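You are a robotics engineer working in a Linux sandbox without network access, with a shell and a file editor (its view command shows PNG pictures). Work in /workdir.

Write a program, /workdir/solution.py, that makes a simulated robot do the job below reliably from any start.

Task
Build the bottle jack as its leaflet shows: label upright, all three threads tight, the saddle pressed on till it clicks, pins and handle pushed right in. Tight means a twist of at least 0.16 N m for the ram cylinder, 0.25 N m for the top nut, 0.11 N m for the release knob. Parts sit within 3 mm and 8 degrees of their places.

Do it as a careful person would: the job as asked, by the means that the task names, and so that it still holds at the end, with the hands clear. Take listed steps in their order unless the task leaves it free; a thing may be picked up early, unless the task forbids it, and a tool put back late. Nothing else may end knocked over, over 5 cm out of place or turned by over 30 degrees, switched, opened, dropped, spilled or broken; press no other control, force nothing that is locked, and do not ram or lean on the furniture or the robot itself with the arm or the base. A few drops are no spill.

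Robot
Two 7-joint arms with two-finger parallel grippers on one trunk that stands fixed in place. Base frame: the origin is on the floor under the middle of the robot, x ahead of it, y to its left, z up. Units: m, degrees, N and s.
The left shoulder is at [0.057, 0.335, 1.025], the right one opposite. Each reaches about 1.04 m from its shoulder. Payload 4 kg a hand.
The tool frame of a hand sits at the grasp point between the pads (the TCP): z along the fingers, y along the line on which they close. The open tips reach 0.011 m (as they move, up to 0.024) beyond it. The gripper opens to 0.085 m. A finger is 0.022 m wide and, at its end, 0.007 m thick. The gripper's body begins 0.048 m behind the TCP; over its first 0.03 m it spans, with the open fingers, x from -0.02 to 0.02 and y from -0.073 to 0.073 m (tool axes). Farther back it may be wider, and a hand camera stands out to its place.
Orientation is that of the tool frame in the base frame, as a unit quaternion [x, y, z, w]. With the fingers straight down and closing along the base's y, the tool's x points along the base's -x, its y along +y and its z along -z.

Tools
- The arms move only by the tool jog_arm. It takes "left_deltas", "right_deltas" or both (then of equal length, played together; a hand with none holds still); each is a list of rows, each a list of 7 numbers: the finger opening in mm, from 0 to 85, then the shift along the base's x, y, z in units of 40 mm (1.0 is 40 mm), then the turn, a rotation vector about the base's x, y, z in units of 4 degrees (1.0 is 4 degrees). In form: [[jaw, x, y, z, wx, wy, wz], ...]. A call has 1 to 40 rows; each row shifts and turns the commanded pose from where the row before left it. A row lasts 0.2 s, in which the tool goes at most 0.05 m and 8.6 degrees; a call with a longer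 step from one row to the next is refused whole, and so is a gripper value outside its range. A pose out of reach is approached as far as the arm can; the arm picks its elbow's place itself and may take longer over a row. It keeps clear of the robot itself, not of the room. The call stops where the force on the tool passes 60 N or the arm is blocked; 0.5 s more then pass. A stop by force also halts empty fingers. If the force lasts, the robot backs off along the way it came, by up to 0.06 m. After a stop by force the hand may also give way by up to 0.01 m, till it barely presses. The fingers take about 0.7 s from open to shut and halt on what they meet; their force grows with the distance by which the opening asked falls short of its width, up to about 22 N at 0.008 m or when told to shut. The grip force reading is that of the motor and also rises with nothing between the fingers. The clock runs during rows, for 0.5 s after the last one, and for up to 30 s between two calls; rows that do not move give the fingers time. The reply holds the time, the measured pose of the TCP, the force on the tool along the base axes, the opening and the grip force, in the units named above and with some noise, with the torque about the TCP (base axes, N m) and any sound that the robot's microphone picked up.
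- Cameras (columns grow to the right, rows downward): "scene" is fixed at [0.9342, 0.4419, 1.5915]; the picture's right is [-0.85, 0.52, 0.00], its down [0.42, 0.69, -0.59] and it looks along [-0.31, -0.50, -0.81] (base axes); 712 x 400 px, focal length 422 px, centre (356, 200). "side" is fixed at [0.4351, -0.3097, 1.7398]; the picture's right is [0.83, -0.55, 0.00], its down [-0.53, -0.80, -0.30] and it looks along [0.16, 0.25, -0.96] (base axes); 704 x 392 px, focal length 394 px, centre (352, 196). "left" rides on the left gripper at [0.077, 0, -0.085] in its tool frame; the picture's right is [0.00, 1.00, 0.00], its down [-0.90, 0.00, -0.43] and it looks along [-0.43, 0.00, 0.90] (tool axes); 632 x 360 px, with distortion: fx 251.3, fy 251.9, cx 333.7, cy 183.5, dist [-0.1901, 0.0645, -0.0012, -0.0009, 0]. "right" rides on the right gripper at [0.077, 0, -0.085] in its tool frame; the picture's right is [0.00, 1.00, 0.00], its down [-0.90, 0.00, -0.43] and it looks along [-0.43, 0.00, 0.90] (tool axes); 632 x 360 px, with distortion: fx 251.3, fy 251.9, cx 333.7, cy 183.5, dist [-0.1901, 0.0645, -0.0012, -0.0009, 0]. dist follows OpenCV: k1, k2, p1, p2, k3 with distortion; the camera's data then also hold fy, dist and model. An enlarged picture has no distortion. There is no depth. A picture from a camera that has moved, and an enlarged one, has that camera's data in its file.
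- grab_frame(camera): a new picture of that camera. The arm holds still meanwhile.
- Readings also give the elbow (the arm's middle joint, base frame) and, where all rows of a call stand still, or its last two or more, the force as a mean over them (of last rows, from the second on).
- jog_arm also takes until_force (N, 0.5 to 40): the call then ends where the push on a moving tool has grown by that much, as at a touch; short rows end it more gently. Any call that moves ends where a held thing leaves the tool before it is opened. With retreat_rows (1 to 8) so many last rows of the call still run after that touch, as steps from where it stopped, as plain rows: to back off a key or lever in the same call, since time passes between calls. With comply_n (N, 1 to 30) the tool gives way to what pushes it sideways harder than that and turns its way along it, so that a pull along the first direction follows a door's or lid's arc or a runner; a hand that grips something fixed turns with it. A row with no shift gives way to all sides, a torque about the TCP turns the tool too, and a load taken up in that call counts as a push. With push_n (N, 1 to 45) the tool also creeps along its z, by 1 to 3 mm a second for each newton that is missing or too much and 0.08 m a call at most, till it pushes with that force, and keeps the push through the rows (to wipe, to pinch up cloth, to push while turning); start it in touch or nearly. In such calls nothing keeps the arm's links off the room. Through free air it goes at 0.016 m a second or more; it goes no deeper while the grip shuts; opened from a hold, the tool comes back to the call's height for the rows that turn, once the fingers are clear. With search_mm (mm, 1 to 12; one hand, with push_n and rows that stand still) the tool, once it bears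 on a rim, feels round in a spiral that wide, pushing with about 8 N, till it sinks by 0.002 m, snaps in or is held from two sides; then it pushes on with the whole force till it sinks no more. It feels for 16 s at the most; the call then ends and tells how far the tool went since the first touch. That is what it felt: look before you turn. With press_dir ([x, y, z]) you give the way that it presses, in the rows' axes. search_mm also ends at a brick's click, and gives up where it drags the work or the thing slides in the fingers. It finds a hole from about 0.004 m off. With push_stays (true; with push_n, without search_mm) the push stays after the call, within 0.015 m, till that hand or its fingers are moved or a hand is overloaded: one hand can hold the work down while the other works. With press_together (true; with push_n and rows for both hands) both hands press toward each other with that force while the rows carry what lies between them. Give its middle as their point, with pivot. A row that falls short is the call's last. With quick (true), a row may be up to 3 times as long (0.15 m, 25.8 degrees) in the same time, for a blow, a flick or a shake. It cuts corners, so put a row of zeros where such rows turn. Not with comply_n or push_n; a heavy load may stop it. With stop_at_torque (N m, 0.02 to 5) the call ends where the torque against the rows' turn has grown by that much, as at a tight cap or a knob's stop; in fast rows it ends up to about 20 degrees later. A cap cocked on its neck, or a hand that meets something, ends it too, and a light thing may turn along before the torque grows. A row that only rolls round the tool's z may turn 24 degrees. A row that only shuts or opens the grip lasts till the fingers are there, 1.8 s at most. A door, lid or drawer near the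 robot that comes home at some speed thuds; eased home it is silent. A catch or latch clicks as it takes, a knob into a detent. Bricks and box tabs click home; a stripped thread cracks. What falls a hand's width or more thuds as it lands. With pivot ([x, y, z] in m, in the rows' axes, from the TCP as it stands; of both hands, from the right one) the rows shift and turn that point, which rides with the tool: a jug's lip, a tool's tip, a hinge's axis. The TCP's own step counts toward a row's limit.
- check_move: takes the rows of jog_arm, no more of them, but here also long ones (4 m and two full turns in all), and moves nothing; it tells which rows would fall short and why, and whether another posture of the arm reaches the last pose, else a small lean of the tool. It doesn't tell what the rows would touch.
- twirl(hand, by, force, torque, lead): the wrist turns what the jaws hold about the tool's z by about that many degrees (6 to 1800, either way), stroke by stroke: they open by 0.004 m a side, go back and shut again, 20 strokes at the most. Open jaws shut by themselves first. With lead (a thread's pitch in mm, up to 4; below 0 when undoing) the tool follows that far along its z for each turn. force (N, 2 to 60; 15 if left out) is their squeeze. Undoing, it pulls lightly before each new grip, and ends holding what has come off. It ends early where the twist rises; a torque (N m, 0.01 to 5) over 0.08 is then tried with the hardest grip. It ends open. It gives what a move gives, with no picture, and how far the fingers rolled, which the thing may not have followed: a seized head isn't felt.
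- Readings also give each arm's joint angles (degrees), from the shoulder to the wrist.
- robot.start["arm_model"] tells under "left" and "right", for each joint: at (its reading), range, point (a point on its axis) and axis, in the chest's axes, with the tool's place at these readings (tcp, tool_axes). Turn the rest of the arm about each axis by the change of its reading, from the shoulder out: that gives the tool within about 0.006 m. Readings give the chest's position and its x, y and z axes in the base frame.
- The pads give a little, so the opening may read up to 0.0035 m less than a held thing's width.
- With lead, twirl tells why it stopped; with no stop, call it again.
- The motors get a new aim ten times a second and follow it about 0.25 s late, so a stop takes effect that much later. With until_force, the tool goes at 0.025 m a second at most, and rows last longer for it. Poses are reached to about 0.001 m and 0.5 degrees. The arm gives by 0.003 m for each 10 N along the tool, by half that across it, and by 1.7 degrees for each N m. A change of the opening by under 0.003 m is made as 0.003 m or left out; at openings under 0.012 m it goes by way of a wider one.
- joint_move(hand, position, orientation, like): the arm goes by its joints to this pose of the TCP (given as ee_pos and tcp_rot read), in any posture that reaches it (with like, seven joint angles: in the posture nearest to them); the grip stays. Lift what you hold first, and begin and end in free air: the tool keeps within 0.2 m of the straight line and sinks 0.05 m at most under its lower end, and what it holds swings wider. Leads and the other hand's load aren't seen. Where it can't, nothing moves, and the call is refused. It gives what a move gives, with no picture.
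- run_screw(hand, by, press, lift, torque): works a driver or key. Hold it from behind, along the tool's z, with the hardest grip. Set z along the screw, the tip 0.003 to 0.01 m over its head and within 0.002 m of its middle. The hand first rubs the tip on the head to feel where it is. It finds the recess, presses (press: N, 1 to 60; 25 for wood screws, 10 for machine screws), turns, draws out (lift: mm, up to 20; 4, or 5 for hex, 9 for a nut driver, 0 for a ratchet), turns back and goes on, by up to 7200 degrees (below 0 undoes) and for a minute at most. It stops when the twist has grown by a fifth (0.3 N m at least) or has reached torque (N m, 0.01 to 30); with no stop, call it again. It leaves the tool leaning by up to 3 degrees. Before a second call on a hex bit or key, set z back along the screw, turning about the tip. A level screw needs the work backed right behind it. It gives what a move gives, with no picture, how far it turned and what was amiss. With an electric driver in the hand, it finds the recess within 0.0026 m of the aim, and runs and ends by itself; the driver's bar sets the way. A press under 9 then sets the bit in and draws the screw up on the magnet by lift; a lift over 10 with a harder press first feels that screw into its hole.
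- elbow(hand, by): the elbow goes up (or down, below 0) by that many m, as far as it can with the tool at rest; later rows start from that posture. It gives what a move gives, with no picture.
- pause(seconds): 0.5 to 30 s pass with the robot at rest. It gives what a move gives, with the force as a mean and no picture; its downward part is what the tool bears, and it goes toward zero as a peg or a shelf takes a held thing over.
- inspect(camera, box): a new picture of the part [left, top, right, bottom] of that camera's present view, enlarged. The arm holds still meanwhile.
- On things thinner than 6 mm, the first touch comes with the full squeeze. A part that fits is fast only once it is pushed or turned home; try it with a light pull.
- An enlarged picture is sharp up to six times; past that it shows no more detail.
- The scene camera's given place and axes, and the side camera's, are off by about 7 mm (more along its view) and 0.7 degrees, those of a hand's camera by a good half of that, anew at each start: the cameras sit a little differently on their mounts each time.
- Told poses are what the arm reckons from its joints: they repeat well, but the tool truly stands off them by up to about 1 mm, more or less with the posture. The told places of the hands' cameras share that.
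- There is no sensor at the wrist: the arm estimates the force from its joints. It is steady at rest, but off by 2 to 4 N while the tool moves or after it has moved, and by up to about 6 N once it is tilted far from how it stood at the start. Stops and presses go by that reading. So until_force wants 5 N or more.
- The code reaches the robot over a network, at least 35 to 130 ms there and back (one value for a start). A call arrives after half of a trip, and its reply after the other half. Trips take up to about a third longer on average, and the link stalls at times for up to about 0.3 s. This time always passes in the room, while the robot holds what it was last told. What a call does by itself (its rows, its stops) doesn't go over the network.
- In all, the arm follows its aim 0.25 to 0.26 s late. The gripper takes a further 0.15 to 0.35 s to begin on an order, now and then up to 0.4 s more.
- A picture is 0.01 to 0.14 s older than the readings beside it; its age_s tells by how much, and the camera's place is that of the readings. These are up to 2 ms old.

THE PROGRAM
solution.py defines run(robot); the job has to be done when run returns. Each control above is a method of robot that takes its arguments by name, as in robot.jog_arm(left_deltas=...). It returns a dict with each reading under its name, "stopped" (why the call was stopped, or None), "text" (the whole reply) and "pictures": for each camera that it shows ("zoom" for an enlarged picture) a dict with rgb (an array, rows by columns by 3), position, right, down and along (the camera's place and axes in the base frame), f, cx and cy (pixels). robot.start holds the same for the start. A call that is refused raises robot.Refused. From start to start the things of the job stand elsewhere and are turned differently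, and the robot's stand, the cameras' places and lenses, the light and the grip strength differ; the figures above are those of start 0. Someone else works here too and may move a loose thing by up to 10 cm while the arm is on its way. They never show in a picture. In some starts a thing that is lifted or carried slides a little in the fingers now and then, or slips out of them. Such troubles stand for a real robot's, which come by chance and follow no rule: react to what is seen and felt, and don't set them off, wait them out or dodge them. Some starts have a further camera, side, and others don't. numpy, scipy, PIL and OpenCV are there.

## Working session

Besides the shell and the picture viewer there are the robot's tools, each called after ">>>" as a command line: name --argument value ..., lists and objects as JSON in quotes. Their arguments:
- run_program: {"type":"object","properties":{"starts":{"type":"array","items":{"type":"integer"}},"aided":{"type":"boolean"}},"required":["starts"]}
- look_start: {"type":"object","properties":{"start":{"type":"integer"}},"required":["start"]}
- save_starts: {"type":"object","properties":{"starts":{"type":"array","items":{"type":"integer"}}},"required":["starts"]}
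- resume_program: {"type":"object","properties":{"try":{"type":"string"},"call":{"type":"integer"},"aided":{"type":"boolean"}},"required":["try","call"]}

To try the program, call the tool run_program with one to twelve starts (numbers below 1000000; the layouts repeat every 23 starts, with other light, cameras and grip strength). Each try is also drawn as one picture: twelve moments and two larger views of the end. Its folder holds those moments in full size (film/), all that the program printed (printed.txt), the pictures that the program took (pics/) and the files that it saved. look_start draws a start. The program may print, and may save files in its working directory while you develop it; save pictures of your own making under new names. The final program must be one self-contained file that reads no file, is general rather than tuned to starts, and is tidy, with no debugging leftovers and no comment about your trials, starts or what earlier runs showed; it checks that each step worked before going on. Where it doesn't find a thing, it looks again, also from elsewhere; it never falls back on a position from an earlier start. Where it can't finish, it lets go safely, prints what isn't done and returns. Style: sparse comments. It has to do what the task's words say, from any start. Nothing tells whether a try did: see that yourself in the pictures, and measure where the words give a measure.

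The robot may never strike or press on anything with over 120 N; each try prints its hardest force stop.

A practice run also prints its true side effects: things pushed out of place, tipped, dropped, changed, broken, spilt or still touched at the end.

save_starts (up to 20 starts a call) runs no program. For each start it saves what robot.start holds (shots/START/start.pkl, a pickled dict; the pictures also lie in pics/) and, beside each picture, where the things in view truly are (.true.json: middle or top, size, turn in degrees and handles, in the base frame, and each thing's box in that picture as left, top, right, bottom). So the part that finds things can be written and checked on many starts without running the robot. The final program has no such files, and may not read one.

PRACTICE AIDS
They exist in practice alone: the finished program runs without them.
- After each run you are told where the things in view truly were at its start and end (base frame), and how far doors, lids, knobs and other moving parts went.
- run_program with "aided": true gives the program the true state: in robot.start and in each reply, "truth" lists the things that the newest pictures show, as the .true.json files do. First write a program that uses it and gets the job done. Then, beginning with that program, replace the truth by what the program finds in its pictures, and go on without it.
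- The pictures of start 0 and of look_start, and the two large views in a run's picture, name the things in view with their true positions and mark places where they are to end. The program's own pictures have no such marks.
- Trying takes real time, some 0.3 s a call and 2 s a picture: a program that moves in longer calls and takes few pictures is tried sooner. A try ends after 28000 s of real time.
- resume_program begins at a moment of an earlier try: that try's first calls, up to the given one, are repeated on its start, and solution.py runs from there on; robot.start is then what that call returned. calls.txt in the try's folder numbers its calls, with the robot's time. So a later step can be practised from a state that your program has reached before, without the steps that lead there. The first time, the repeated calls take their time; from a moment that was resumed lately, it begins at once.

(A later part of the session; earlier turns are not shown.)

```bash
cd /workdir; cat src/45_bench.py
```

```text
# ---------------------------------------------------------------- finding things

LOW, HIGH = (0.3, -0.58), (0.96, 0.48)
SURE, LIKELY, FAINT = 0.55, 0.42, 0.36


def lying(thing, T, askew=False):
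    return slack(shift(apply(T, thing.shape.centre)), *(((4, 4, 3), 6) if askew else ((4, 4, 0.25), (0.3, 0.3, 5))))


def levelled(T):
    return shift(*T[:2, 3], TABLE) @ turn(Z, yaw_of(T))


def nearest_fit(thing, starts, view, give, others, further=()):
    """The best fit from several starts; the first of them is preferred, the further ones are a last resort."""
    best = fit(thing.shape, starts[0], [view], give, others)
    for poses, spreads, enough, margin in ((starts, FINE, 0.65, 0.02), (further, COARSE, SURE, 0.12)):
        if best.score < enough:
            fits = [fit(thing.shape, T, [view], give, others, spreads) for T in poses]
            best = max([best, *fits], key=lambda f: f.score + margin * (f is best))
    return best


def label_pose(T, views, others):
    """The tank's pose with its label toward -x and upright, and whether an end of the label was in sight."""
    degrees, heights = np.arange(0, 360, 2), np.arange(23.5, 77)
    normals = circle(1, 0, len(degrees))
    points = apply(T, (28 * normals + heights[:, None, None] * Z) * MM).reshape(-1, 3)
    yellow = np.zeros(len(points))
    for view in views:
        facing = (unit(view.eye - points) * np.tile(normals @ T[:3, :3].T, (len(heights), 1))).sum(1) > 0.2
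        shows = facing & view.inside(view.project(points)[0]) & ~hidden(points, view.eye, [*view.screens, *others])
        r, g, b = ((view.colours(points) + 10) / view.white).T
        yellow += shows * ((g - b > 0.25 * r) * 1.0 - ((g < 0.65 * r) & (g - b < 0.15 * r)))
    windows = np.sign(yellow).reshape(len(heights), -1) @ (abs(wrap(degrees[:, None] - degrees)) < 63)
    votes = windows[6:-6].mean(0)
    likely = votes > votes.max() - 1.2
    middle = np.degrees(np.angle(np.exp(1j * np.radians(degrees[likely])).sum()))
    upright = (windows[-3:] - windows[:3]).mean(0)[votes.argmax()] > -15
    T = T @ turn(Z, middle + 180)
    return T if upright else T @ turn(X, 180, TANK.centre), likely.sum() < 6 and votes.max() > 6


def socket_pose(T, view, others):
    """The ram's pose, turned end for end if the end in sight is not the one expected."""
    ends = [T, T @ turn(Y, 180, RAM.centre)]
    for k, face in enumerate(end @ mm(z=149) for end in ends):
        if unit(view.eye - pos(face)) @ face[:3, 2] > 0.35:
            found = fit(SOCKET, face, [view], slack(face, 1, 0.5), others, FINE)
            if found.length > 25 * MM and not 0.06 < found.score < 0.3:
                return ends[k if found.score > 0.06 else 1 - k]
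    return T


class Bench:
    """What is known of the things on the bench. A thing's T is None while it is held or lost."""

    def __init__(self):
        self.things = {thing.name: thing for thing in catalogue()}
        self.fixtures = [thing for thing in self.things.values() if not isinstance(thing, Part)]
        self.parts = [thing for thing in self.things.values() if isinstance(thing, Part)]
        self.base, self.origin = self.things["base"], None

    def solids(self, *without):
        return [s for thing in self.things.values() if thing not in without for s in thing.solids]

    def obstacles(self, *without):
        return self.solids(*without) + [s.moved(self.origin) for s in ROOM if self.origin is not None]

    def level(self, point):
        """The height of the top that lies under this point."""
        slabs = [thing.solids[0] for thing in self.fixtures if thing.T is not None]
        return max([s.high[2] for s in slabs if (abs(s.local(point)) < s.size)[:2].all()], default=TABLE)

    def put(self, thing, T):
        if thing is self.base and thing.T is not None:
            for part in self.parts:
                if part.fitted:
                    part.T = T @ inv(thing.T) @ part.T
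        thing.T = T

    def inland(self, points):
        """How far the points are from the table's front edge."""
        return apply(inv(self.origin), points)[..., 0] - FRONT * MM

    def gap(self, thing, T):
        """How far the thing at T is from touching anything; well below zero where it cannot be."""
        hull, centre = apply(T, thing.shape.hull), apply(T, thing.shape.centre)
        if self.inland(centre) < 0:
            return -1
        twins = [other for other in self.parts if other is not thing and other.shape is thing.shape and other.T is not None]
        return min(clearance(hull, [*self.solids(thing), EASEL.moved(self.origin)], 0.02).min(), hull[:, 2].min() - TABLE,
                   *(2 * norm(other.centre - centre) - 0.025 for other in twins))

    def appraise(self, thing, T, views, spreads, by_colour=False, askew=False):
        """Fits the thing in each view by itself and scores the mean pose by its edges, its colour and past misses."""
        others = self.solids(thing)
        if askew:
            T = fit(thing.shape, T, views, lying(thing, T, True), others, spreads[:3]).T
        fits = [fit(thing.shape, T, [view], lying(thing, T), others, spreads) for view in views]
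        weights = np.array([f.length for f in fits]) + 1e-9
        score = np.average([f.score for f in fits], weights=weights)
        trust = weights * np.array([f.score + 0.01 for f in fits]) ** 4
        T = blend(fits[0].T, fits[-1].T, trust[-1] / trust.sum())
        if by_colour or thing.soft:
            score *= min(0.3 + np.mean(sum((view.tinted(thing, f.T, others) for f, view in zip(fits, views)), []) or [0]), 1)
        if askew:
            score *= np.clip(1.2 - abs(self.gap(thing, T)) / (15 * MM), 0, 1)
        misses = sum(norm(miss - apply(T, thing.shape.centre)) < 10 * MM for miss in thing.misses)
        return Fit(T, score * 0.8 ** misses, weights.sum())

    def claim(self, thing, mosaics):
        for view in mosaics:
            view.claim(thing.shape, self.appraise(thing, thing.T, [view], (2, 1)).T, self.solids(thing))

    def stays(self, thing, mosaics):
        """Whether the thing plainly is where it was last seen."""
        if thing.T is None:
            return False
        found = self.appraise(thing, thing.T, mosaics, (3, 1.6, 0.9), askew=thing.askew)
        if found.score < 0.5 or norm(apply(found.T, thing.shape.centre) - thing.centre) > 5 * MM:
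            return False
        self.claim(thing, mosaics)
        return True

    def identify(self, thing, candidates, mosaics, arms, needed, by_colour=False, askew=False):
        """Takes the candidate that enlarged pictures bear out best, if one is good enough, and gives its score."""
        ranked = sorted((self.appraise(thing, T, mosaics, (3, 1.6, 0.9), by_colour, askew) for T in candidates), key=lambda f: -f.score)
        best = None
        for rough in ranked[:4]:
            if rough.score < 0.25 or best and best.score > rough.score - 0.05:
                break
            views = mosaics if thing in self.fixtures else [arm.shoot(apply(rough.T, thing.shape.hull), 6) for arm in arms]
            found = rough if thing in self.fixtures else self.appraise(thing, rough.T, views, (2, 1, 0.6, 0.4), by_colour, askew)
            if found.score > (best.score if best else max(needed, thing.bar)):
                best, seen = found, views
        if not best:
            return 0
        T = label_pose(best.T, seen, self.solids(thing))[0] if thing.shape is TANK else best.T
        self.put(thing, levelled(T) if thing in self.fixtures else T)
        thing.askew = askew
        self.claim(thing, mosaics)
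        return best.score

    def revisit(self, part, mosaics, arms):
        """Looks for a part where it lay last and in its seat."""
        board, seat = self.things[part.seat[0]].T, part.seat[1]
        places = ([] if part.T is None or part.askew else [part.T]) + ([] if board is None else [board @ seat])
        if not self.identify(part, places, mosaics, arms, LIKELY) and part.T is not None:
            part.vanish()

    def resting(self, thing, rests, level, mosaics):
        """Candidates for a thing that lies on a top at that level."""
        found = list(islice(hunt(thing, [(shift(z=level) @ T, span) for T, span in rests], mosaics, LOW, HIGH), 40))
        if thing in self.fixtures:
            return [T @ turn(Z, a, thing.shape.centre) for T in found[:3] for a in (0, 180)]
        return [T for T in found if abs(self.level(apply(T, thing.shape.centre)) - level) < 3 * MM and self.gap(thing, T) > -5 * MM][:8]

    def leaning(self, part, near, mosaics):
        """Candidates for a part that is propped on something, near a point and up to 50 mm over it."""
        leans = [(shift(z=near[2] + 25 * MM) @ T, span) for T, span in part.leans]
        found = hunt(part, leans, mosaics, near[:2] - 0.085, near[:2] + 0.085, np.arange(-25, 26, 5) * MM)
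        return list(islice((T for T in found if -6 * MM < self.gap(part, T) < 5 * MM), 16))

    def search(self, part, mosaics, arms):
        """Looks for a part in every way that it can lie."""
        resting = [T for level in (TABLE, TABLE + 18 * MM) for T in self.resting(part, part.rests, level, mosaics)]
        leaning = [] if part.last is None else self.leaning(part, np.r_[part.last[:2], TABLE], mosaics)
        if part.soft and part.offered:
            leaning += self.leaning(part, pos(self.base.T @ part.goal), mosaics)
        score = self.identify(part, resting, mosaics, arms, LIKELY, True)
        self.identify(part, leaning, mosaics, arms, max(score, LIKELY) + 0.04, True, True)

    def survey(self, arms, due):
        """Looks over the table from where the hands are; due is the part that may have dropped into its place."""
        mosaics = [arm.overlook(LOW, HIGH) for arm in arms]
        for thing in self.fixtures:
            if not self.stays(thing, mosaics):
                self.identify(thing, self.resting(thing, thing.rests, TABLE, mosaics), mosaics, arms, LIKELY, True)
        if self.base.T is None:
            return
        self.origin = self.base.T if self.origin is None else self.origin
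        for part in self.parts:
            if part.fitted:
                self.claim(part, mosaics)
            elif part is due or not self.stays(part, mosaics):
                self.revisit(part, mosaics, arms)
        place = self.base.T @ due.goal @ due.sag
        if due.T is None and due.offered and not due.soft:
            due.fitted = self.identify(due, [place @ mm(z=due.drop)], mosaics, arms, SURE) > 0
        missing = sorted((part for part in self.parts if part.T is None), key=lambda part: -part.shape.radius)
        for part in missing:
            if part.last is None:
                self.identify(part, self.resting(part, part.rests[:1], TABLE, mosaics), mosaics, arms, SURE, True)
        for part in missing:
            if part.T is None:
                self.search(part, mosaics, arms)
        if due.offered and due.soft and due.T is not None:
            due.fitted = norm((due.centre - pos(place))[:2]) < 4 * MM and abs(due.T[2, 2]) > 0.93
        elif due.offered and due.soft:
            due.T, due.doubted = place, True
            due.fitted = any(self.height(due, arm, range(0, 17, 4)) is not None for arm in arms)
            due.T = due.T if due.fitted else None

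    def spot(self, arm, thing):
        """Measures a lying thing from close by."""
        view = arm.shoot(apply(thing.T, thing.shape.hull), 14)
        starts = [mm(x, y) @ thing.T for x, y in product((0, -3, 3), repeat=2)]
        found = nearest_fit(thing, starts, view, lying(thing, thing.T, thing.askew), self.solids(thing))
        if found.score < thing.bar or thing.soft and np.mean(view.tinted(thing, found.T, []) or [1]) < 0.25:
            thing.misses.append(thing.centre)
            thing.vanish()
            raise Trouble(f"the {thing.name} is not where it was seen")
        thing.T = socket_pose(found.T, view, self.solids(thing)) if thing.shape is RAM else found.T

    def fit_base(self, arm, others):
        view = arm.shoot(apply(self.base.T, BASE.hull))
        flat = levelled(self.base.T)
        starts = [shift(way) @ flat for way in (0 * Z, *circle(4 * MM, 0, 4))]
        further = [shift(way) @ flat for way in (*circle(10 * MM, 0, 6), *circle(20 * MM, 0, 10))]
        give = slack(flat @ mm(0, -34, 20), (2, 2, 0.5), (0.2, 0.2, 2))
        return nearest_fit(self.base, starts, view, give, [*self.solids(self.base), *others], further)

    def spot_base(self, arm, others=()):
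        """Measures the base anew; where this hand sees little of it, the other one has to see it in its place."""
        found = self.fit_base(arm, others)
        if found.score > LIKELY:
            moved = apart(found.T, self.base.T)[0] > 8 * MM
            self.put(self.base, found.T)
            if moved:
                self.spot_base(arm, others)
        elif found.length > 60 * MM:
            found = self.fit_base(arm.partner, [*others, *arm.fingers(), *arm.bulk(arm.q)[:2]])
            if found.score < FAINT or apart(found.T, self.base.T)[0] > 5 * MM:
                raise Trouble("the base is not where it was seen")

    def spot_load(self, arm, view):
        """Measures how the held part sits in the fingers, where it may have slid or swung."""
        part, T = arm.load, arm.T @ arm.held
        if part.soft:
            pinch = arm.T @ mm(-10, 0, tip_reach(4) - 1)
            found = fit(part.shape, T, [view], slack(pinch, (1, 0.3, 1), (2.5, 2.5, 2.5)), (), (2.5, *FINE))
            arm.held = inv(arm.T) @ (found.T if found.score > FAINT else T)
            return True
        pinch = arm.T @ mm(z=tip_reach(arm.opening) - 7)
        found = fit(part.shape, T, [view], slack(pinch, (0.8, 0.3, 0.4), (0.4, 0.8, 0.4)), (), FINE)
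        if found.score < 0.65:
            starts = [mm(z=-down) @ turn(arm.T[:3, 1], swing, pos(pinch)) @ T for down in (0, 3, 6, 10) for swing in (0, -7, 7)]
            loose = nearest_fit(part, starts, view, slack(pinch, (4, 0.4, 4), (0.6, 8, 1)), ())
            found = loose if loose.score > found.score + 0.07 else found
        if found.score > 0.25:
            arm.held = inv(arm.T) @ found.T
        return found.score > 0.25

    def spot_place(self, arm):
        """Measures where the held part is to go on the jack."""
        part = arm.load
        into, load = self.things[part.into], part.shape.placed(arm.T @ arm.held)
        self.spot_base(arm, load)
        mouth = apply(self.base.T @ part.goal @ mm(z=part.entry), circle(0.035, 0, 8))
        view = arm.shoot(mouth, 12)
        give = slack(shift(mouth.mean(0)), (1, 1, 0.3), (0.3, 0.3, 0.3 if into is self.base else 1))
        if into.shape is LEVER:
            into.T = self.base.T @ into.goal
            give = slack(into.T, (0.7, 0.7, 0.25), (0.25, 0.5, 2))
        found = fit(into.shape, into.T, [view], give, self.solids(into) + load, (2, *FINE))
        seen = found.T if found.score > LIKELY else into.T
        if into.shape is LEVER:
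            return seen @ inv(into.goal) @ part.goal
        return shift(apply(seen @ inv(into.T), mouth.mean(0)) - mouth.mean(0)) @ self.base.T @ part.goal

    def home(self, part):
        """The pose of a fitted part once it is right in."""
        place = self.base.T @ part.goal @ part.sag
        return frame(pos(place), part.T[:3, 1], place[:3, 2])

    def height(self, part, arm, around):
        """How many mm short of its place a fitted part is, looked for at these heights; None if it is not there."""
        place = self.home(part)
        view = arm.shoot(apply(place @ mm(z=np.mean(around)), part.shape.hull), 14)
        starts, others = [place @ mm(z=z) for z in around], self.solids(part)
        if part.soft:
            fits = [Fit(T, np.mean(view.tinted(part, T, others, 0.75 if part.doubted else 0.5) or [0]), 0) for T in starts]
        else:
            give = slack(place, (0.6, 0.6, 6), (1, 1, 15 if part.shape is NUT else 2))
            if part.shape is HANDLE:
                give = slack(place, (0.8, 0.8, 6), (5, 5, 1))
            fits = [fit(part.shape, T, [view], give, others, COARSE[part.shape is not HANDLE:]) for T in starts]
        found = max(fits, key=lambda f: f.score)
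        if found.score < FAINT:
            return None
        part.T = socket_pose(found.T, view, others) if part.shape is RAM else found.T
        return (inv(place) @ found.T)[2, 3] / MM

    def free_spots(self, part, count):
        """Spots on the table, some way apart, with the most room round them."""
        grid = apply(self.origin, np.array(list(product(range(-215, 140, 20), range(-400, 330, 20), [12]))) * MM)
        space = np.minimum(clearance(grid, self.obstacles(part), 0.1), self.inland(grid))
        worth = space - 0.15 * np.hypot(grid[:, 0] - 0.5, grid[:, 1])
        spots = []
        for i in np.argsort(-worth):
            if len(spots) < count and space[i] > 0.035 and all(norm(grid[i, :2] - other) > 0.05 for other in spots):
                spots.append(grid[i, :2])
        return spots
```

```bash
cd /workdir; cat src/60_job.py
```

```text
# ---------------------------------------------------------------- the job

LOOKOUTS = [(0.50, 0.22, 1.17), (0.60, 0.21, 1.08), (0.44, 0.30, 1.10), (0.56, 0.30, 1.13)]
NUDGES = [(0, 0), (1, 0), (-1, 0), (0, 0), (0, 1), (0, -1), (2, 0), (-2, 0), (0, 2), (0, -2)]
Thread = namedtuple("Thread", "lead torque grips stroke")
THREADS = {"release knob": Thread(1.25, 0.19, (twists(25, 15), (28, 208)), 75),
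           "ram cylinder": Thread(1.5, 0.28, (twists(31.8, 92), ROUND), 0),
           "top nut": Thread(1.5, 0.38, (twists(44, 13.5), range(0, 360, 60)), 0)}
Push = namedtuple("Push", "forces floor opening tilts sweep", defaults=(1.8, 0, (0, 15, -15, 30), 0))
LEVEL_PUSH = Push((0, 10, 14), tilts=(45, 60, 75))
PUSHES = {"O-ring": Push((25, 35, 40), 6.5, 44, (0, 3, -3)), "wiper ring": Push((12, 20, 28), 1.8, 28, (0, 3, -3), 90),
          "saddle": Push((48, 48), -np.inf), "post pin": LEVEL_PUSH, "plunger pin": LEVEL_PUSH, "handle": LEVEL_PUSH}


class Job:
    def __init__(self, robot):
        self.arms = [Arm(robot, name) for name in ("left", "right")]
        self.arms[0].partner, self.arms[1].partner = self.arms[::-1]
        self.bench, self.surveys = Bench(), 0

    # ---- getting about

    def swing(self, arm, postures, T):
        solids = self.bench.obstacles() + arm.partner.bulk(arm.partner.q)
        for escape in (Z, Z - X, Z - X):
            route = find_route(arm, postures, solids)
            if route:
                for via in route[:-1]:
                    arm.swing(via)
                return arm.swing(route[-1], T)
            arm.move(shift(escape * 30 * MM) @ arm.aim, 8, 12)
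        raise Trouble(f"there is no clear way for the {arm.name} arm")

    def park(self, arm):
        if np.abs(arm.q - arm.home).max() > 3:
            self.swing(arm, [arm.home], arm.park)

    def travel(self, arm, postures, T):
        self.park(arm.partner)
        self.swing(arm, postures, T)

    def approach(self, stance):
        arm, opening = stance.arm, stance.hold.width + stance.hold.gap
        if opening < arm.opening - 3:
            arm.grip(opening)
        self.travel(arm, stance.postures[:, 0], stance.tool @ mm(z=-BACK))
        if abs(opening - arm.opening) > 3:
            arm.grip(opening)

    def close_in(self, arm, tool):
        arm.engaged = True
        legs = [(tool @ mm(z=-BACK + 10), 10), (tool @ mm(z=-7), 5), (tool, 2)]
        if not arm.glide(legs, 9) and apart(arm.T, tool)[0] > 2.5 * MM:
            raise Trouble(f"the {arm.name} hand met something on its way in")

    def let_go(self, arm):
        part, arm.load = arm.load, None
        part.T = arm.T @ arm.held
        arm.grip(arm.hold.width + arm.hold.gap * 0.7)
        self.withdraw(arm)

    def withdraw(self, arm):
        arm.glide([(arm.aim @ mm(z=-8), 3), (arm.aim @ mm(z=-BACK), 10)], None)
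        arm.engaged = False

    def survey(self, due):
        """Looks over the table, from one place after another, till the base and the part that is due are found."""
        for _ in LOOKOUTS:
            x, y, z = LOOKOUTS[self.surveys % len(LOOKOUTS)]
            self.surveys += 1
            for arm in sorted(self.arms, key=lambda arm: arm.side * arm.T[1, 3]):
                T = upright((x, y * arm.side, z), X)
                self.swing(arm, arm.linkage.easiest(T), T)
                arm.grip(85)
            self.bench.survey(self.arms, due)
            if self.bench.base.T is not None and due.T is not None:
                return
        raise Stuck(f"the {due.name if self.bench.base.T is not None else 'base'} is nowhere to be seen")

    # ---- carrying

    def starts(self, part):
        poses = [part.T] + [part.reversed()] * part.either_end
        solids, level = self.bench.obstacles(part), self.bench.level(part.centre)
        out = Z * 28 * MM
        if part.fitted:
            place = self.bench.base.T @ part.goal
            out = place[:3, 2] * (part.clear + HOVER) * MM - (part.centre - apply(place, part.shape.centre))
        leans = [turn(Y, a, part.middle) for a in ((0, 12, -12) if part.shape is LEVER else (0,))]
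        return [Site(part, T, out, level, solids, lean=lean) for T in poses for lean in leans]

    def goals(self, part, grips=None):
        place, solids = self.bench.base.T @ part.goal, self.bench.obstacles(part)
        return [Site(part, place @ mm(z=short), place[:3, 2] * (part.clear + HOVER - short) * MM, TABLE, solids, 1.5 * k,
                     pos(place @ mm(z=part.clear)), grips) for k, short in enumerate(part.shorts)]

    def stops(self, part, grips=None, count=10, drop=0):
        solids, sites, level = self.bench.obstacles(part), [], TABLE - drop * MM
        for (x, y), (k, (rest, span)) in product(self.bench.free_spots(part, count), enumerate(part.rests)):
            for yaw in range(0, span or (360 if len(part.spins) == 1 else 1), 30):
                T = shift(x, y, TABLE) @ turn(Z, yaw) @ rest
                if clearance(apply(T, part.shape.hull[::4]), solids, 0.02).min() > 0.015:
                    sites.append(Site(part, T, Z * 25 * MM, level, solids, 3 + 2 * bool(k), grips=grips))
        return sites

    def plan(self, part):
        starts, goals = self.starts(part), self.goals(part)
        move = first_move(starts, [], goals, self.arms)
        if not move or move.total > 7:
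            move = first_move(starts, self.stops(part), goals, self.arms) or move
        move = move or first_move(starts, self.stops(part, drop=7), goals, self.arms)
        if not move:
            raise Trouble(f"there is no way to take the {part.name} to its place")
        return move

    def take(self, part, site, stance):
        """Picks the part up, unless a close look shows that the plan has to be made anew."""
        arm, hold = stance.arm, stance.hold
        self.approach(stance)
        part.T = site.T @ inv(site.lean)
        self.bench.spot(arm, part)
        tool = part.T @ site.lean @ inv(site.T) @ stance.tool
        distance, turned = apart(tool, stance.tool)
        if distance > 7 * MM or turned > 7:
            return False
        try:
            self.close_in(arm, tool @ hold.dip)
            self.squeeze(arm, part, hold)
        except Trouble:
            part.grips.shun(hold)
            raise
        arm.held = shift(pos(inv(arm.T) @ tool) * (1, 0, 1)) @ inv(stance.tool) @ site.T
        arm.load, arm.hold = part, hold
        part.vanish(part.T)
        part.offered = True
        arm.glide([(shift(unit(site.out) * 5 * MM) @ tool, 1.5), (shift(site.out) @ tool, 6)], None)
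        arm.engaged = False
        return True

    def squeeze(self, arm, part, hold):
        arm.grip(0)
        if not max(hold.width - 3.5, 1.5) < arm.opening < hold.width + 2.5:
            if arm.opening < 2 and not part.soft:
                part.misses.append(part.centre)
            arm.grip(hold.width + hold.gap)
            raise Trouble(f"the fingers did not close on the {part.name}")

    def present_grips(self, arm):
        hold = arm.hold._replace(T=inv(arm.held), spot=apply(inv(arm.held), Z * 0.017))
        return Grips([hold], arm.load.spins)

    def set_down(self, arm, site, stance):
        part, held, wanted = arm.load, arm.held, stance.tool @ arm.held
        self.travel(arm, stance.postures[:, -1], stance.look)
        self.bench.spot_load(arm, arm.shoot_load(Z * 15 * MM))
        if arm.slid_from(held):
            return self.set_aside(arm)
        wanted = shift(apply(site.T - wanted, part.shape.centre)) @ wanted
        tool = wanted @ inv(arm.held)
        arm.engaged = True
        arm.glide([(mm(z=15) @ tool, 6), (mm(z=5) @ tool, 3), (mm(z=-0.5) @ tool, 1.2)], 7)
        self.let_go(arm)
        part.T = wanted

    def set_aside(self, arm):
        """Puts the held part on a free spot of the table."""
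        for count, drop in ((10, 0), (30, 4), (30, 12)):
            sites = self.stops(arm.load, self.present_grips(arm), count, drop)
            for site in sorted(sites, key=lambda site: site.toll + site.estimate(arm).min()):
                stance = site.best([arm])
                if stance.cost < np.inf:
                    return self.set_down(arm, site, stance)
        raise Trouble(f"there is no room to put the {arm.load.name} down")

    def offer_anew(self, arm):
        """Finds another way into the jack for a part that has slid in the fingers."""
        site = min(self.goals(arm.load, self.present_grips(arm)), key=lambda site: site.toll + site.best([arm]).cost)
        stance = site.best([arm])
        return self.insert(arm, site, stance) if stance.cost < np.inf else self.set_aside(arm)

    def insert(self, arm, site, stance):
        """Leads the held part into its place, with small shifts where it catches, and lets go of it."""
        part, bench, held = arm.load, self.bench, arm.held
        place = bench.base.T @ part.goal
        short = (inv(place) @ site.T)[2, 3] / MM
        spin = turn(Z, yaw_of(inv(place) @ stance.tool @ arm.held))
        unsure = turn(Z, 0 if part.shape is LEVER else yaw_of(inv(place) @ stance.tool @ MOUNT @ turn(Y, -90)))
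        depth = 0 if part.shape is CYLINDER else short
        wall = apply(inv(arm.held), Z * tip_reach(4) * MM - X * 11 * MM)
        side = unit(wall * (1, 1, 0)) * MM
        cocked = shift(-1.2 * side) @ turn(np.cross(side, Z), 10, wall) if part.shape is WIPER else EYE
        self.travel(arm, stance.postures[:, -1], stance.look)
        for tries, nudge in enumerate(NUDGES):
            if not bench.spot_load(arm, arm.shoot_load(place[:3, 2] * 15 * MM)):
                return self.set_aside(arm)
            if arm.slid_from(held):
                return self.offer_anew(arm)
            place = bench.spot_place(arm) @ mm(*(unsure[:2, :2] @ nudge * part.play))

            def tool(height):
                return place @ mm(z=height) @ spin @ cocked @ inv(arm.held)

            def remaining():
                return (inv(place) @ arm.T @ arm.held)[2, 3] / MM
            if gaps(hand_points(round(arm.opening), False), tool(short)[None], bench.obstacles(), MM)[0] < -(2.5 + 3 * part.soft) * MM:
                return self.set_aside(arm)
            heights = [(part.clear + HOVER - 3, 8), (part.entry + 3, 5), (part.entry - 5, 1.2), (depth + 5, 4), (depth, 1.2)]
            arm.engaged = True
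            arm.glide([(tool(max(height, depth)), step) for height, step in heights], 7)
            if part.shape is WIPER:
                arm.move(shift((place @ spin)[:3, :3] @ side * 2.8) @ arm.aim, 1)
            on_ring = part.shape is TANK and 1.5 < remaining() < part.entry + 4
            if on_ring:
                arm.bear(-Z, 15, remaining() - 1)
            left = remaining()
            wrong_end = part.shape is CYLINDER and left < short / 2
            inside = not wrong_end and left < short + np.clip((part.entry - short) / 2, 2.5, 4) or on_ring and tries > 1
            if not inside and not wrong_end and left < part.entry - 1:
                inside = not arm.move(tool(left + 4), 1, 7)
            if inside:
                self.let_go(arm)
                part.T, part.fitted = place @ part.sag @ mm(z=min(left, part.drop)) @ spin, True
                return
            arm.glide([(tool(min(left + 5, part.clear)), 2), (tool(part.clear + HOVER), 6), (stance.look, 8)], None)
            arm.engaged = False
            if wrong_end:
                arm.held, part.either_end = arm.held @ turn(Y, 180, CYLINDER.centre), False
                return self.set_aside(arm)
        raise Trouble(f"the {part.name} does not go in")

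    def bring(self, part):
        for _ in range(8):
            if part.T is None:
                self.survey(part)
            if part.fitted:
                return
            self.carry(part, self.plan(part))
        raise Trouble(f"the {part.name} did not get to its place")

    def carry(self, part, move):
        if self.take(part, move.start, move.pick):
            put = self.set_down if move.end.target is None else self.insert
            put(move.pick.arm, move.end, move.place)

    # ---- working on a part that is in

    def stand_at(self, part, T, grips, sweep=0):
        """Takes a hand to the jack, ready to work on the part at T, and gives the arm and the tool's pose there."""
        before = self.bench.base.T
        stance = Site(part, T, np.zeros(3), TABLE, self.bench.obstacles(part), grips=grips, sweep=sweep).best(self.arms)
        if stance.cost == np.inf:
            raise Trouble(f"no hand can get at the {part.name}")
        self.approach(stance)
        self.bench.spot_base(stance.arm)
        return stance.arm, self.bench.base.T @ inv(before) @ stance.tool

    def measure(self, part, arm, around):
        self.bench.spot_base(arm)
        height = self.bench.height(part, arm, around)
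        return self.miss(part) if height is None else height

    def miss(self, part):
        part.vanish(part.T)
        raise Trouble(f"the {part.name} is not on the jack")

    def screw(self, part):
        thread, place = THREADS[part.name], self.bench.base.T @ part.goal
        spin = yaw_of(inv(place) @ part.T) if part.shape is NUT else 0
        arm, tool = self.stand_at(part, place @ mm(z=part.drop) @ turn(Z, spin), Grips(*thread.grips), thread.stroke)
        before = self.measure(part, arm, (0, part.drop, part.drop + 4))
        self.close_in(arm, tool)
        rolled, tight = 0, 0
        while tight < 2:
            if rolled > 2400:
                raise Trouble(f"the {part.name} does not get tight")
            if thread.stroke and rolled:
                arm.grip(thread.grips[0][0].width + 10)
                arm.move(shift(z=max(arm.T[2, 3] - tool[2, 3], -part.drop * MM)) @ tool)
            arm.order("twirl", None, hand=arm.name, by=thread.stroke or 720, force=15, torque=thread.torque, lead=thread.lead)
            rolled += arm.rolled()
            tight = tight + 1 if "torque asked for" in arm.text else 0
            if "nothing" in arm.text:
                raise Trouble(f"the fingers missed the {part.name}")
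        arm.grip(thread.grips[0][0].width + 10)
        self.withdraw(arm)
        arm.move(tool @ mm(z=-BACK))
        if self.measure(part, arm, (0, part.drop)) > max(2, before - part.drop / 2):
            raise Trouble(f"the {part.name} is not screwed down")

    def press(self, part, push, force):
        """Pushes the part down its axis with the fingertips and gives the arm and the height at which they stopped."""
        top, place = part.shape.at[:, 2].max() / MM, self.bench.base.T @ part.goal
        axis, above = place[:3, 2], max((inv(place) @ part.T)[2, 3] / MM, part.soft * part.shorts[0]) + 6
        line = part.T if part.shape is HANDLE else frame(pos(place), part.T[:3, 1], axis)
        start = shift(axis * above * MM - axis * (axis @ (pos(line) - pos(place)))) @ line
        arm, tool = self.stand_at(part, start, Grips(pokes(top, push.tilts, push.opening)), push.sweep)
        self.close_in(arm, tool)
        for over in (tool @ turn(Z, a) for a in sorted({0, push.sweep})):
            arm.move(over)
            arm.move(shift(-axis * (above + 2.5) * MM) @ over, 1, 6)
            reached = above + axis @ (pos(arm.T) - pos(tool)) / MM
            if force and reached > push.floor:
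                reached -= arm.bear(-axis, force, reached - push.floor)
            arm.move(over, 4)
        self.withdraw(arm)
        return arm, reached

    def click(self, part):
        push = PUSHES[part.name]
        for force in push.forces:
            arm, reached = self.press(part, push, force)
            if arm.clicked:
                break
        if min(reached, self.measure(part, arm, (0, 4))) > 2:
            self.refit(part, "did not click")

    def push_home(self, part):
        push = PUSHES.get(part.name, Push((0, 12, 20)))
        for force in push.forces:
            arm, reached = self.press(part, push, force)
            height = self.measure(part, arm, range(0, 17 if part.soft else 9, 4))
            if (height if push is LEVEL_PUSH else reached) < push.floor + 0.2:
                return
        self.refit(part, "does not go right in")

    def refit(self, part, fault):
        """Takes a part that sits badly out and puts it in anew."""
        self.carry(part, self.plan(part))
        raise Trouble(f"the {part.name} {fault}")

    def behold(self, arm, part):
        """Looks at a standing part from the robot's side; gives the picture and how high the part stands."""
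        heading = unit(X - 0.6 * arm.side * Y)
        T = upright(part.centre + 0.16 * (Z - heading), heading) @ turn(Y, -25)
        self.travel(arm, arm.linkage.easiest(T), T)
        arm.grip(85)
        height = self.measure(part, arm, (0, 4, 8))
        view = arm.shoot(apply(part.T, part.shape.hull))
        view.T = shift(pos(part.T) - pos(fit(part.shape, part.T, [view], lying(part, part.T), self.bench.solids(part)).T)) @ view.T
        return view, height, pos(part.T)

    def settle_tank(self, part):
        """Turns the label to the front and pushes the tank down on its O-ring."""
        for tries, force in enumerate((28, 28, 35, 42, 45)):
            views, heights, places = zip(*(self.behold(arm, part) for arm in self.arms))
            views[0].T = shift(places[1] - places[0]) @ views[0].T
            part.T, sure = label_pose(part.T, views, self.bench.solids(part))
            if part.T[2, 2] < 0:
                self.refit(part, "was upside down")
            off, high = yaw_of(inv(self.bench.base.T) @ part.T), np.mean(heights) > 1.2 + 0.3 * tries
            if sure and abs(off) < 4 and not high:
                return
            by, firm = np.clip(off, -100, 100), high and abs(off) < 30
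            arm, tool = self.stand_at(part, part.T, Grips(twists(55.6, 58 if firm else 86, 14)), int(by))
            self.close_in(arm, tool)
            arm.grip(0)
            arm.move(tool @ turn(Z, by))
            if firm:
                arm.bear(-Z, force)
            arm.grip(68)
            self.withdraw(arm)
            part.T = part.T @ turn(Z, -by)
        self.refit(part, "does not sit right")

    def finish(self, part):
        if part.name in THREADS:
            self.screw(part)
        elif part.shape is TANK:
            self.settle_tank(part)
        elif part.soft:
            self.push_home(part)
        else:
            arm = min(self.arms, key=lambda arm: norm(pos(arm.T) - part.centre))
            height = self.measure(part, arm, sorted({0, part.drop, *part.shorts, part.entry / 2}))
            if part.shape is RAM and part.T[2, 2] < 0:
                self.refit(part, "was upside down")
            elif part.shape is SADDLE:
                self.click(part)
            elif height > 3.5 or part.name in PUSHES:
                self.push_home(part)
        part.T = self.bench.home(part)

    # ---- the whole

    def beyond_reach(self, T):
        """By how much the jack's axis is too far away for a hand to stand upright over it."""
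        return min(norm((pos(T) - arm.linkage.shoulder)[:2]) for arm in self.arms) - 0.686

    def draw_base_in(self):
        bench, base = self.bench, self.bench.base
        others, hull = bench.obstacles(base), apply(base.T, BASE.hull[::2])
        ways = pos(bench.origin) - pos(base.T) + np.array(list(product(range(-40, 1, 4), range(-40, 41, 4), [0]))) * MM
        ways = [way for way in ways * (1, 1, 0) if apart(shift(way) @ base.T, bench.origin)[0] < 0.042]
        way = max(ways, key=lambda way: clearance(np.r_[hull + way, hull + way / 2], others, 0.012).min() - norm(way) / 8
                  - 5 * max(self.beyond_reach(shift(way) @ base.T) + 3 * MM, 0))
        holds = pinches(66, 12, mm(z=24), bites=(3, 5), sides=(0,), tilts=range(-30, 31, 15))
        arm, tool = self.stand_at(Part("base", BASE, [], None, EYE, 0, middle=(0, 0, 24)), base.T, Grips(holds))
        self.close_in(arm, tool)
        arm.grip(0)
        start = pos(arm.T)
        for _ in range(4):
            arm.move(shift((start + way - pos(arm.T)) * (1, 1, 0)) @ arm.aim, 3)
        bench.put(base, shift((pos(arm.T) - start) * (1, 1, 0)) @ base.T)
        arm.move(shift((pos(arm.T) - start) * (1, 1, 0)) @ tool, 3)
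        arm.grip(78)
        self.withdraw(arm)
        bench.spot_base(arm)

    def recover(self):
        """Frees the hands: puts down what they hold and backs them out of the work."""
        for arm in self.arms:
            if arm.load:
                if arm.engaged:
                    arm.move(mm(z=25) @ arm.aim, 4, 15)
                self.set_aside(arm)
            elif arm.engaged:
                if arm.jaw == 0 and arm.opening > 2:
                    arm.grip(arm.opening + 9)
                self.withdraw(arm)

    def install(self, part):
        for attempt in range(8):
            try:
                self.recover()
                if attempt or part.T is None:
                    self.survey(part)
                for _ in range(2):
                    if self.beyond_reach(self.bench.base.T) > 0 and not any(other.fitted for other in self.bench.parts):
                        self.draw_base_in()
                self.bring(part)
                return self.finish(part)
            except Trouble as trouble:
                print(f"{part.name}: {trouble}")
        raise Stuck(f"the {part.name} could not be fitted")

    def prepare(self):
        for arm in self.arms:
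            for height in (1120, 1160, 1200):
                arm.move(mm(z=height - arm.T[2, 3] / MM) @ arm.aim, 30)
                if arm.calibrate():
                    break

    def leave(self):
        """Lets go of everything and takes the hands away."""
        with suppress(Trouble):
            self.recover()
        for arm in self.arms:
            with suppress(Trouble):
                if arm.load:
                    arm.move(shift(z=TABLE - arm.T[2, 3]) @ arm.aim, 5, 7)
                    self.let_go(arm)
        for arm in self.arms:
            try:
                self.park(arm)
            except Trouble:
                arm.move(mm(z=100) @ arm.aim, 10, 15)

    def run(self):
        steps = list(self.bench.parts)
        try:
            self.prepare()
            while steps:
                self.install(steps[0])
                steps.pop(0)
        except (Stuck, Trouble) as reason:
            print(f"Stopped because {reason}. Not done:", ", ".join(part.name for part in steps))
        self.leave()


def run(robot):
    Job(robot).run()
```

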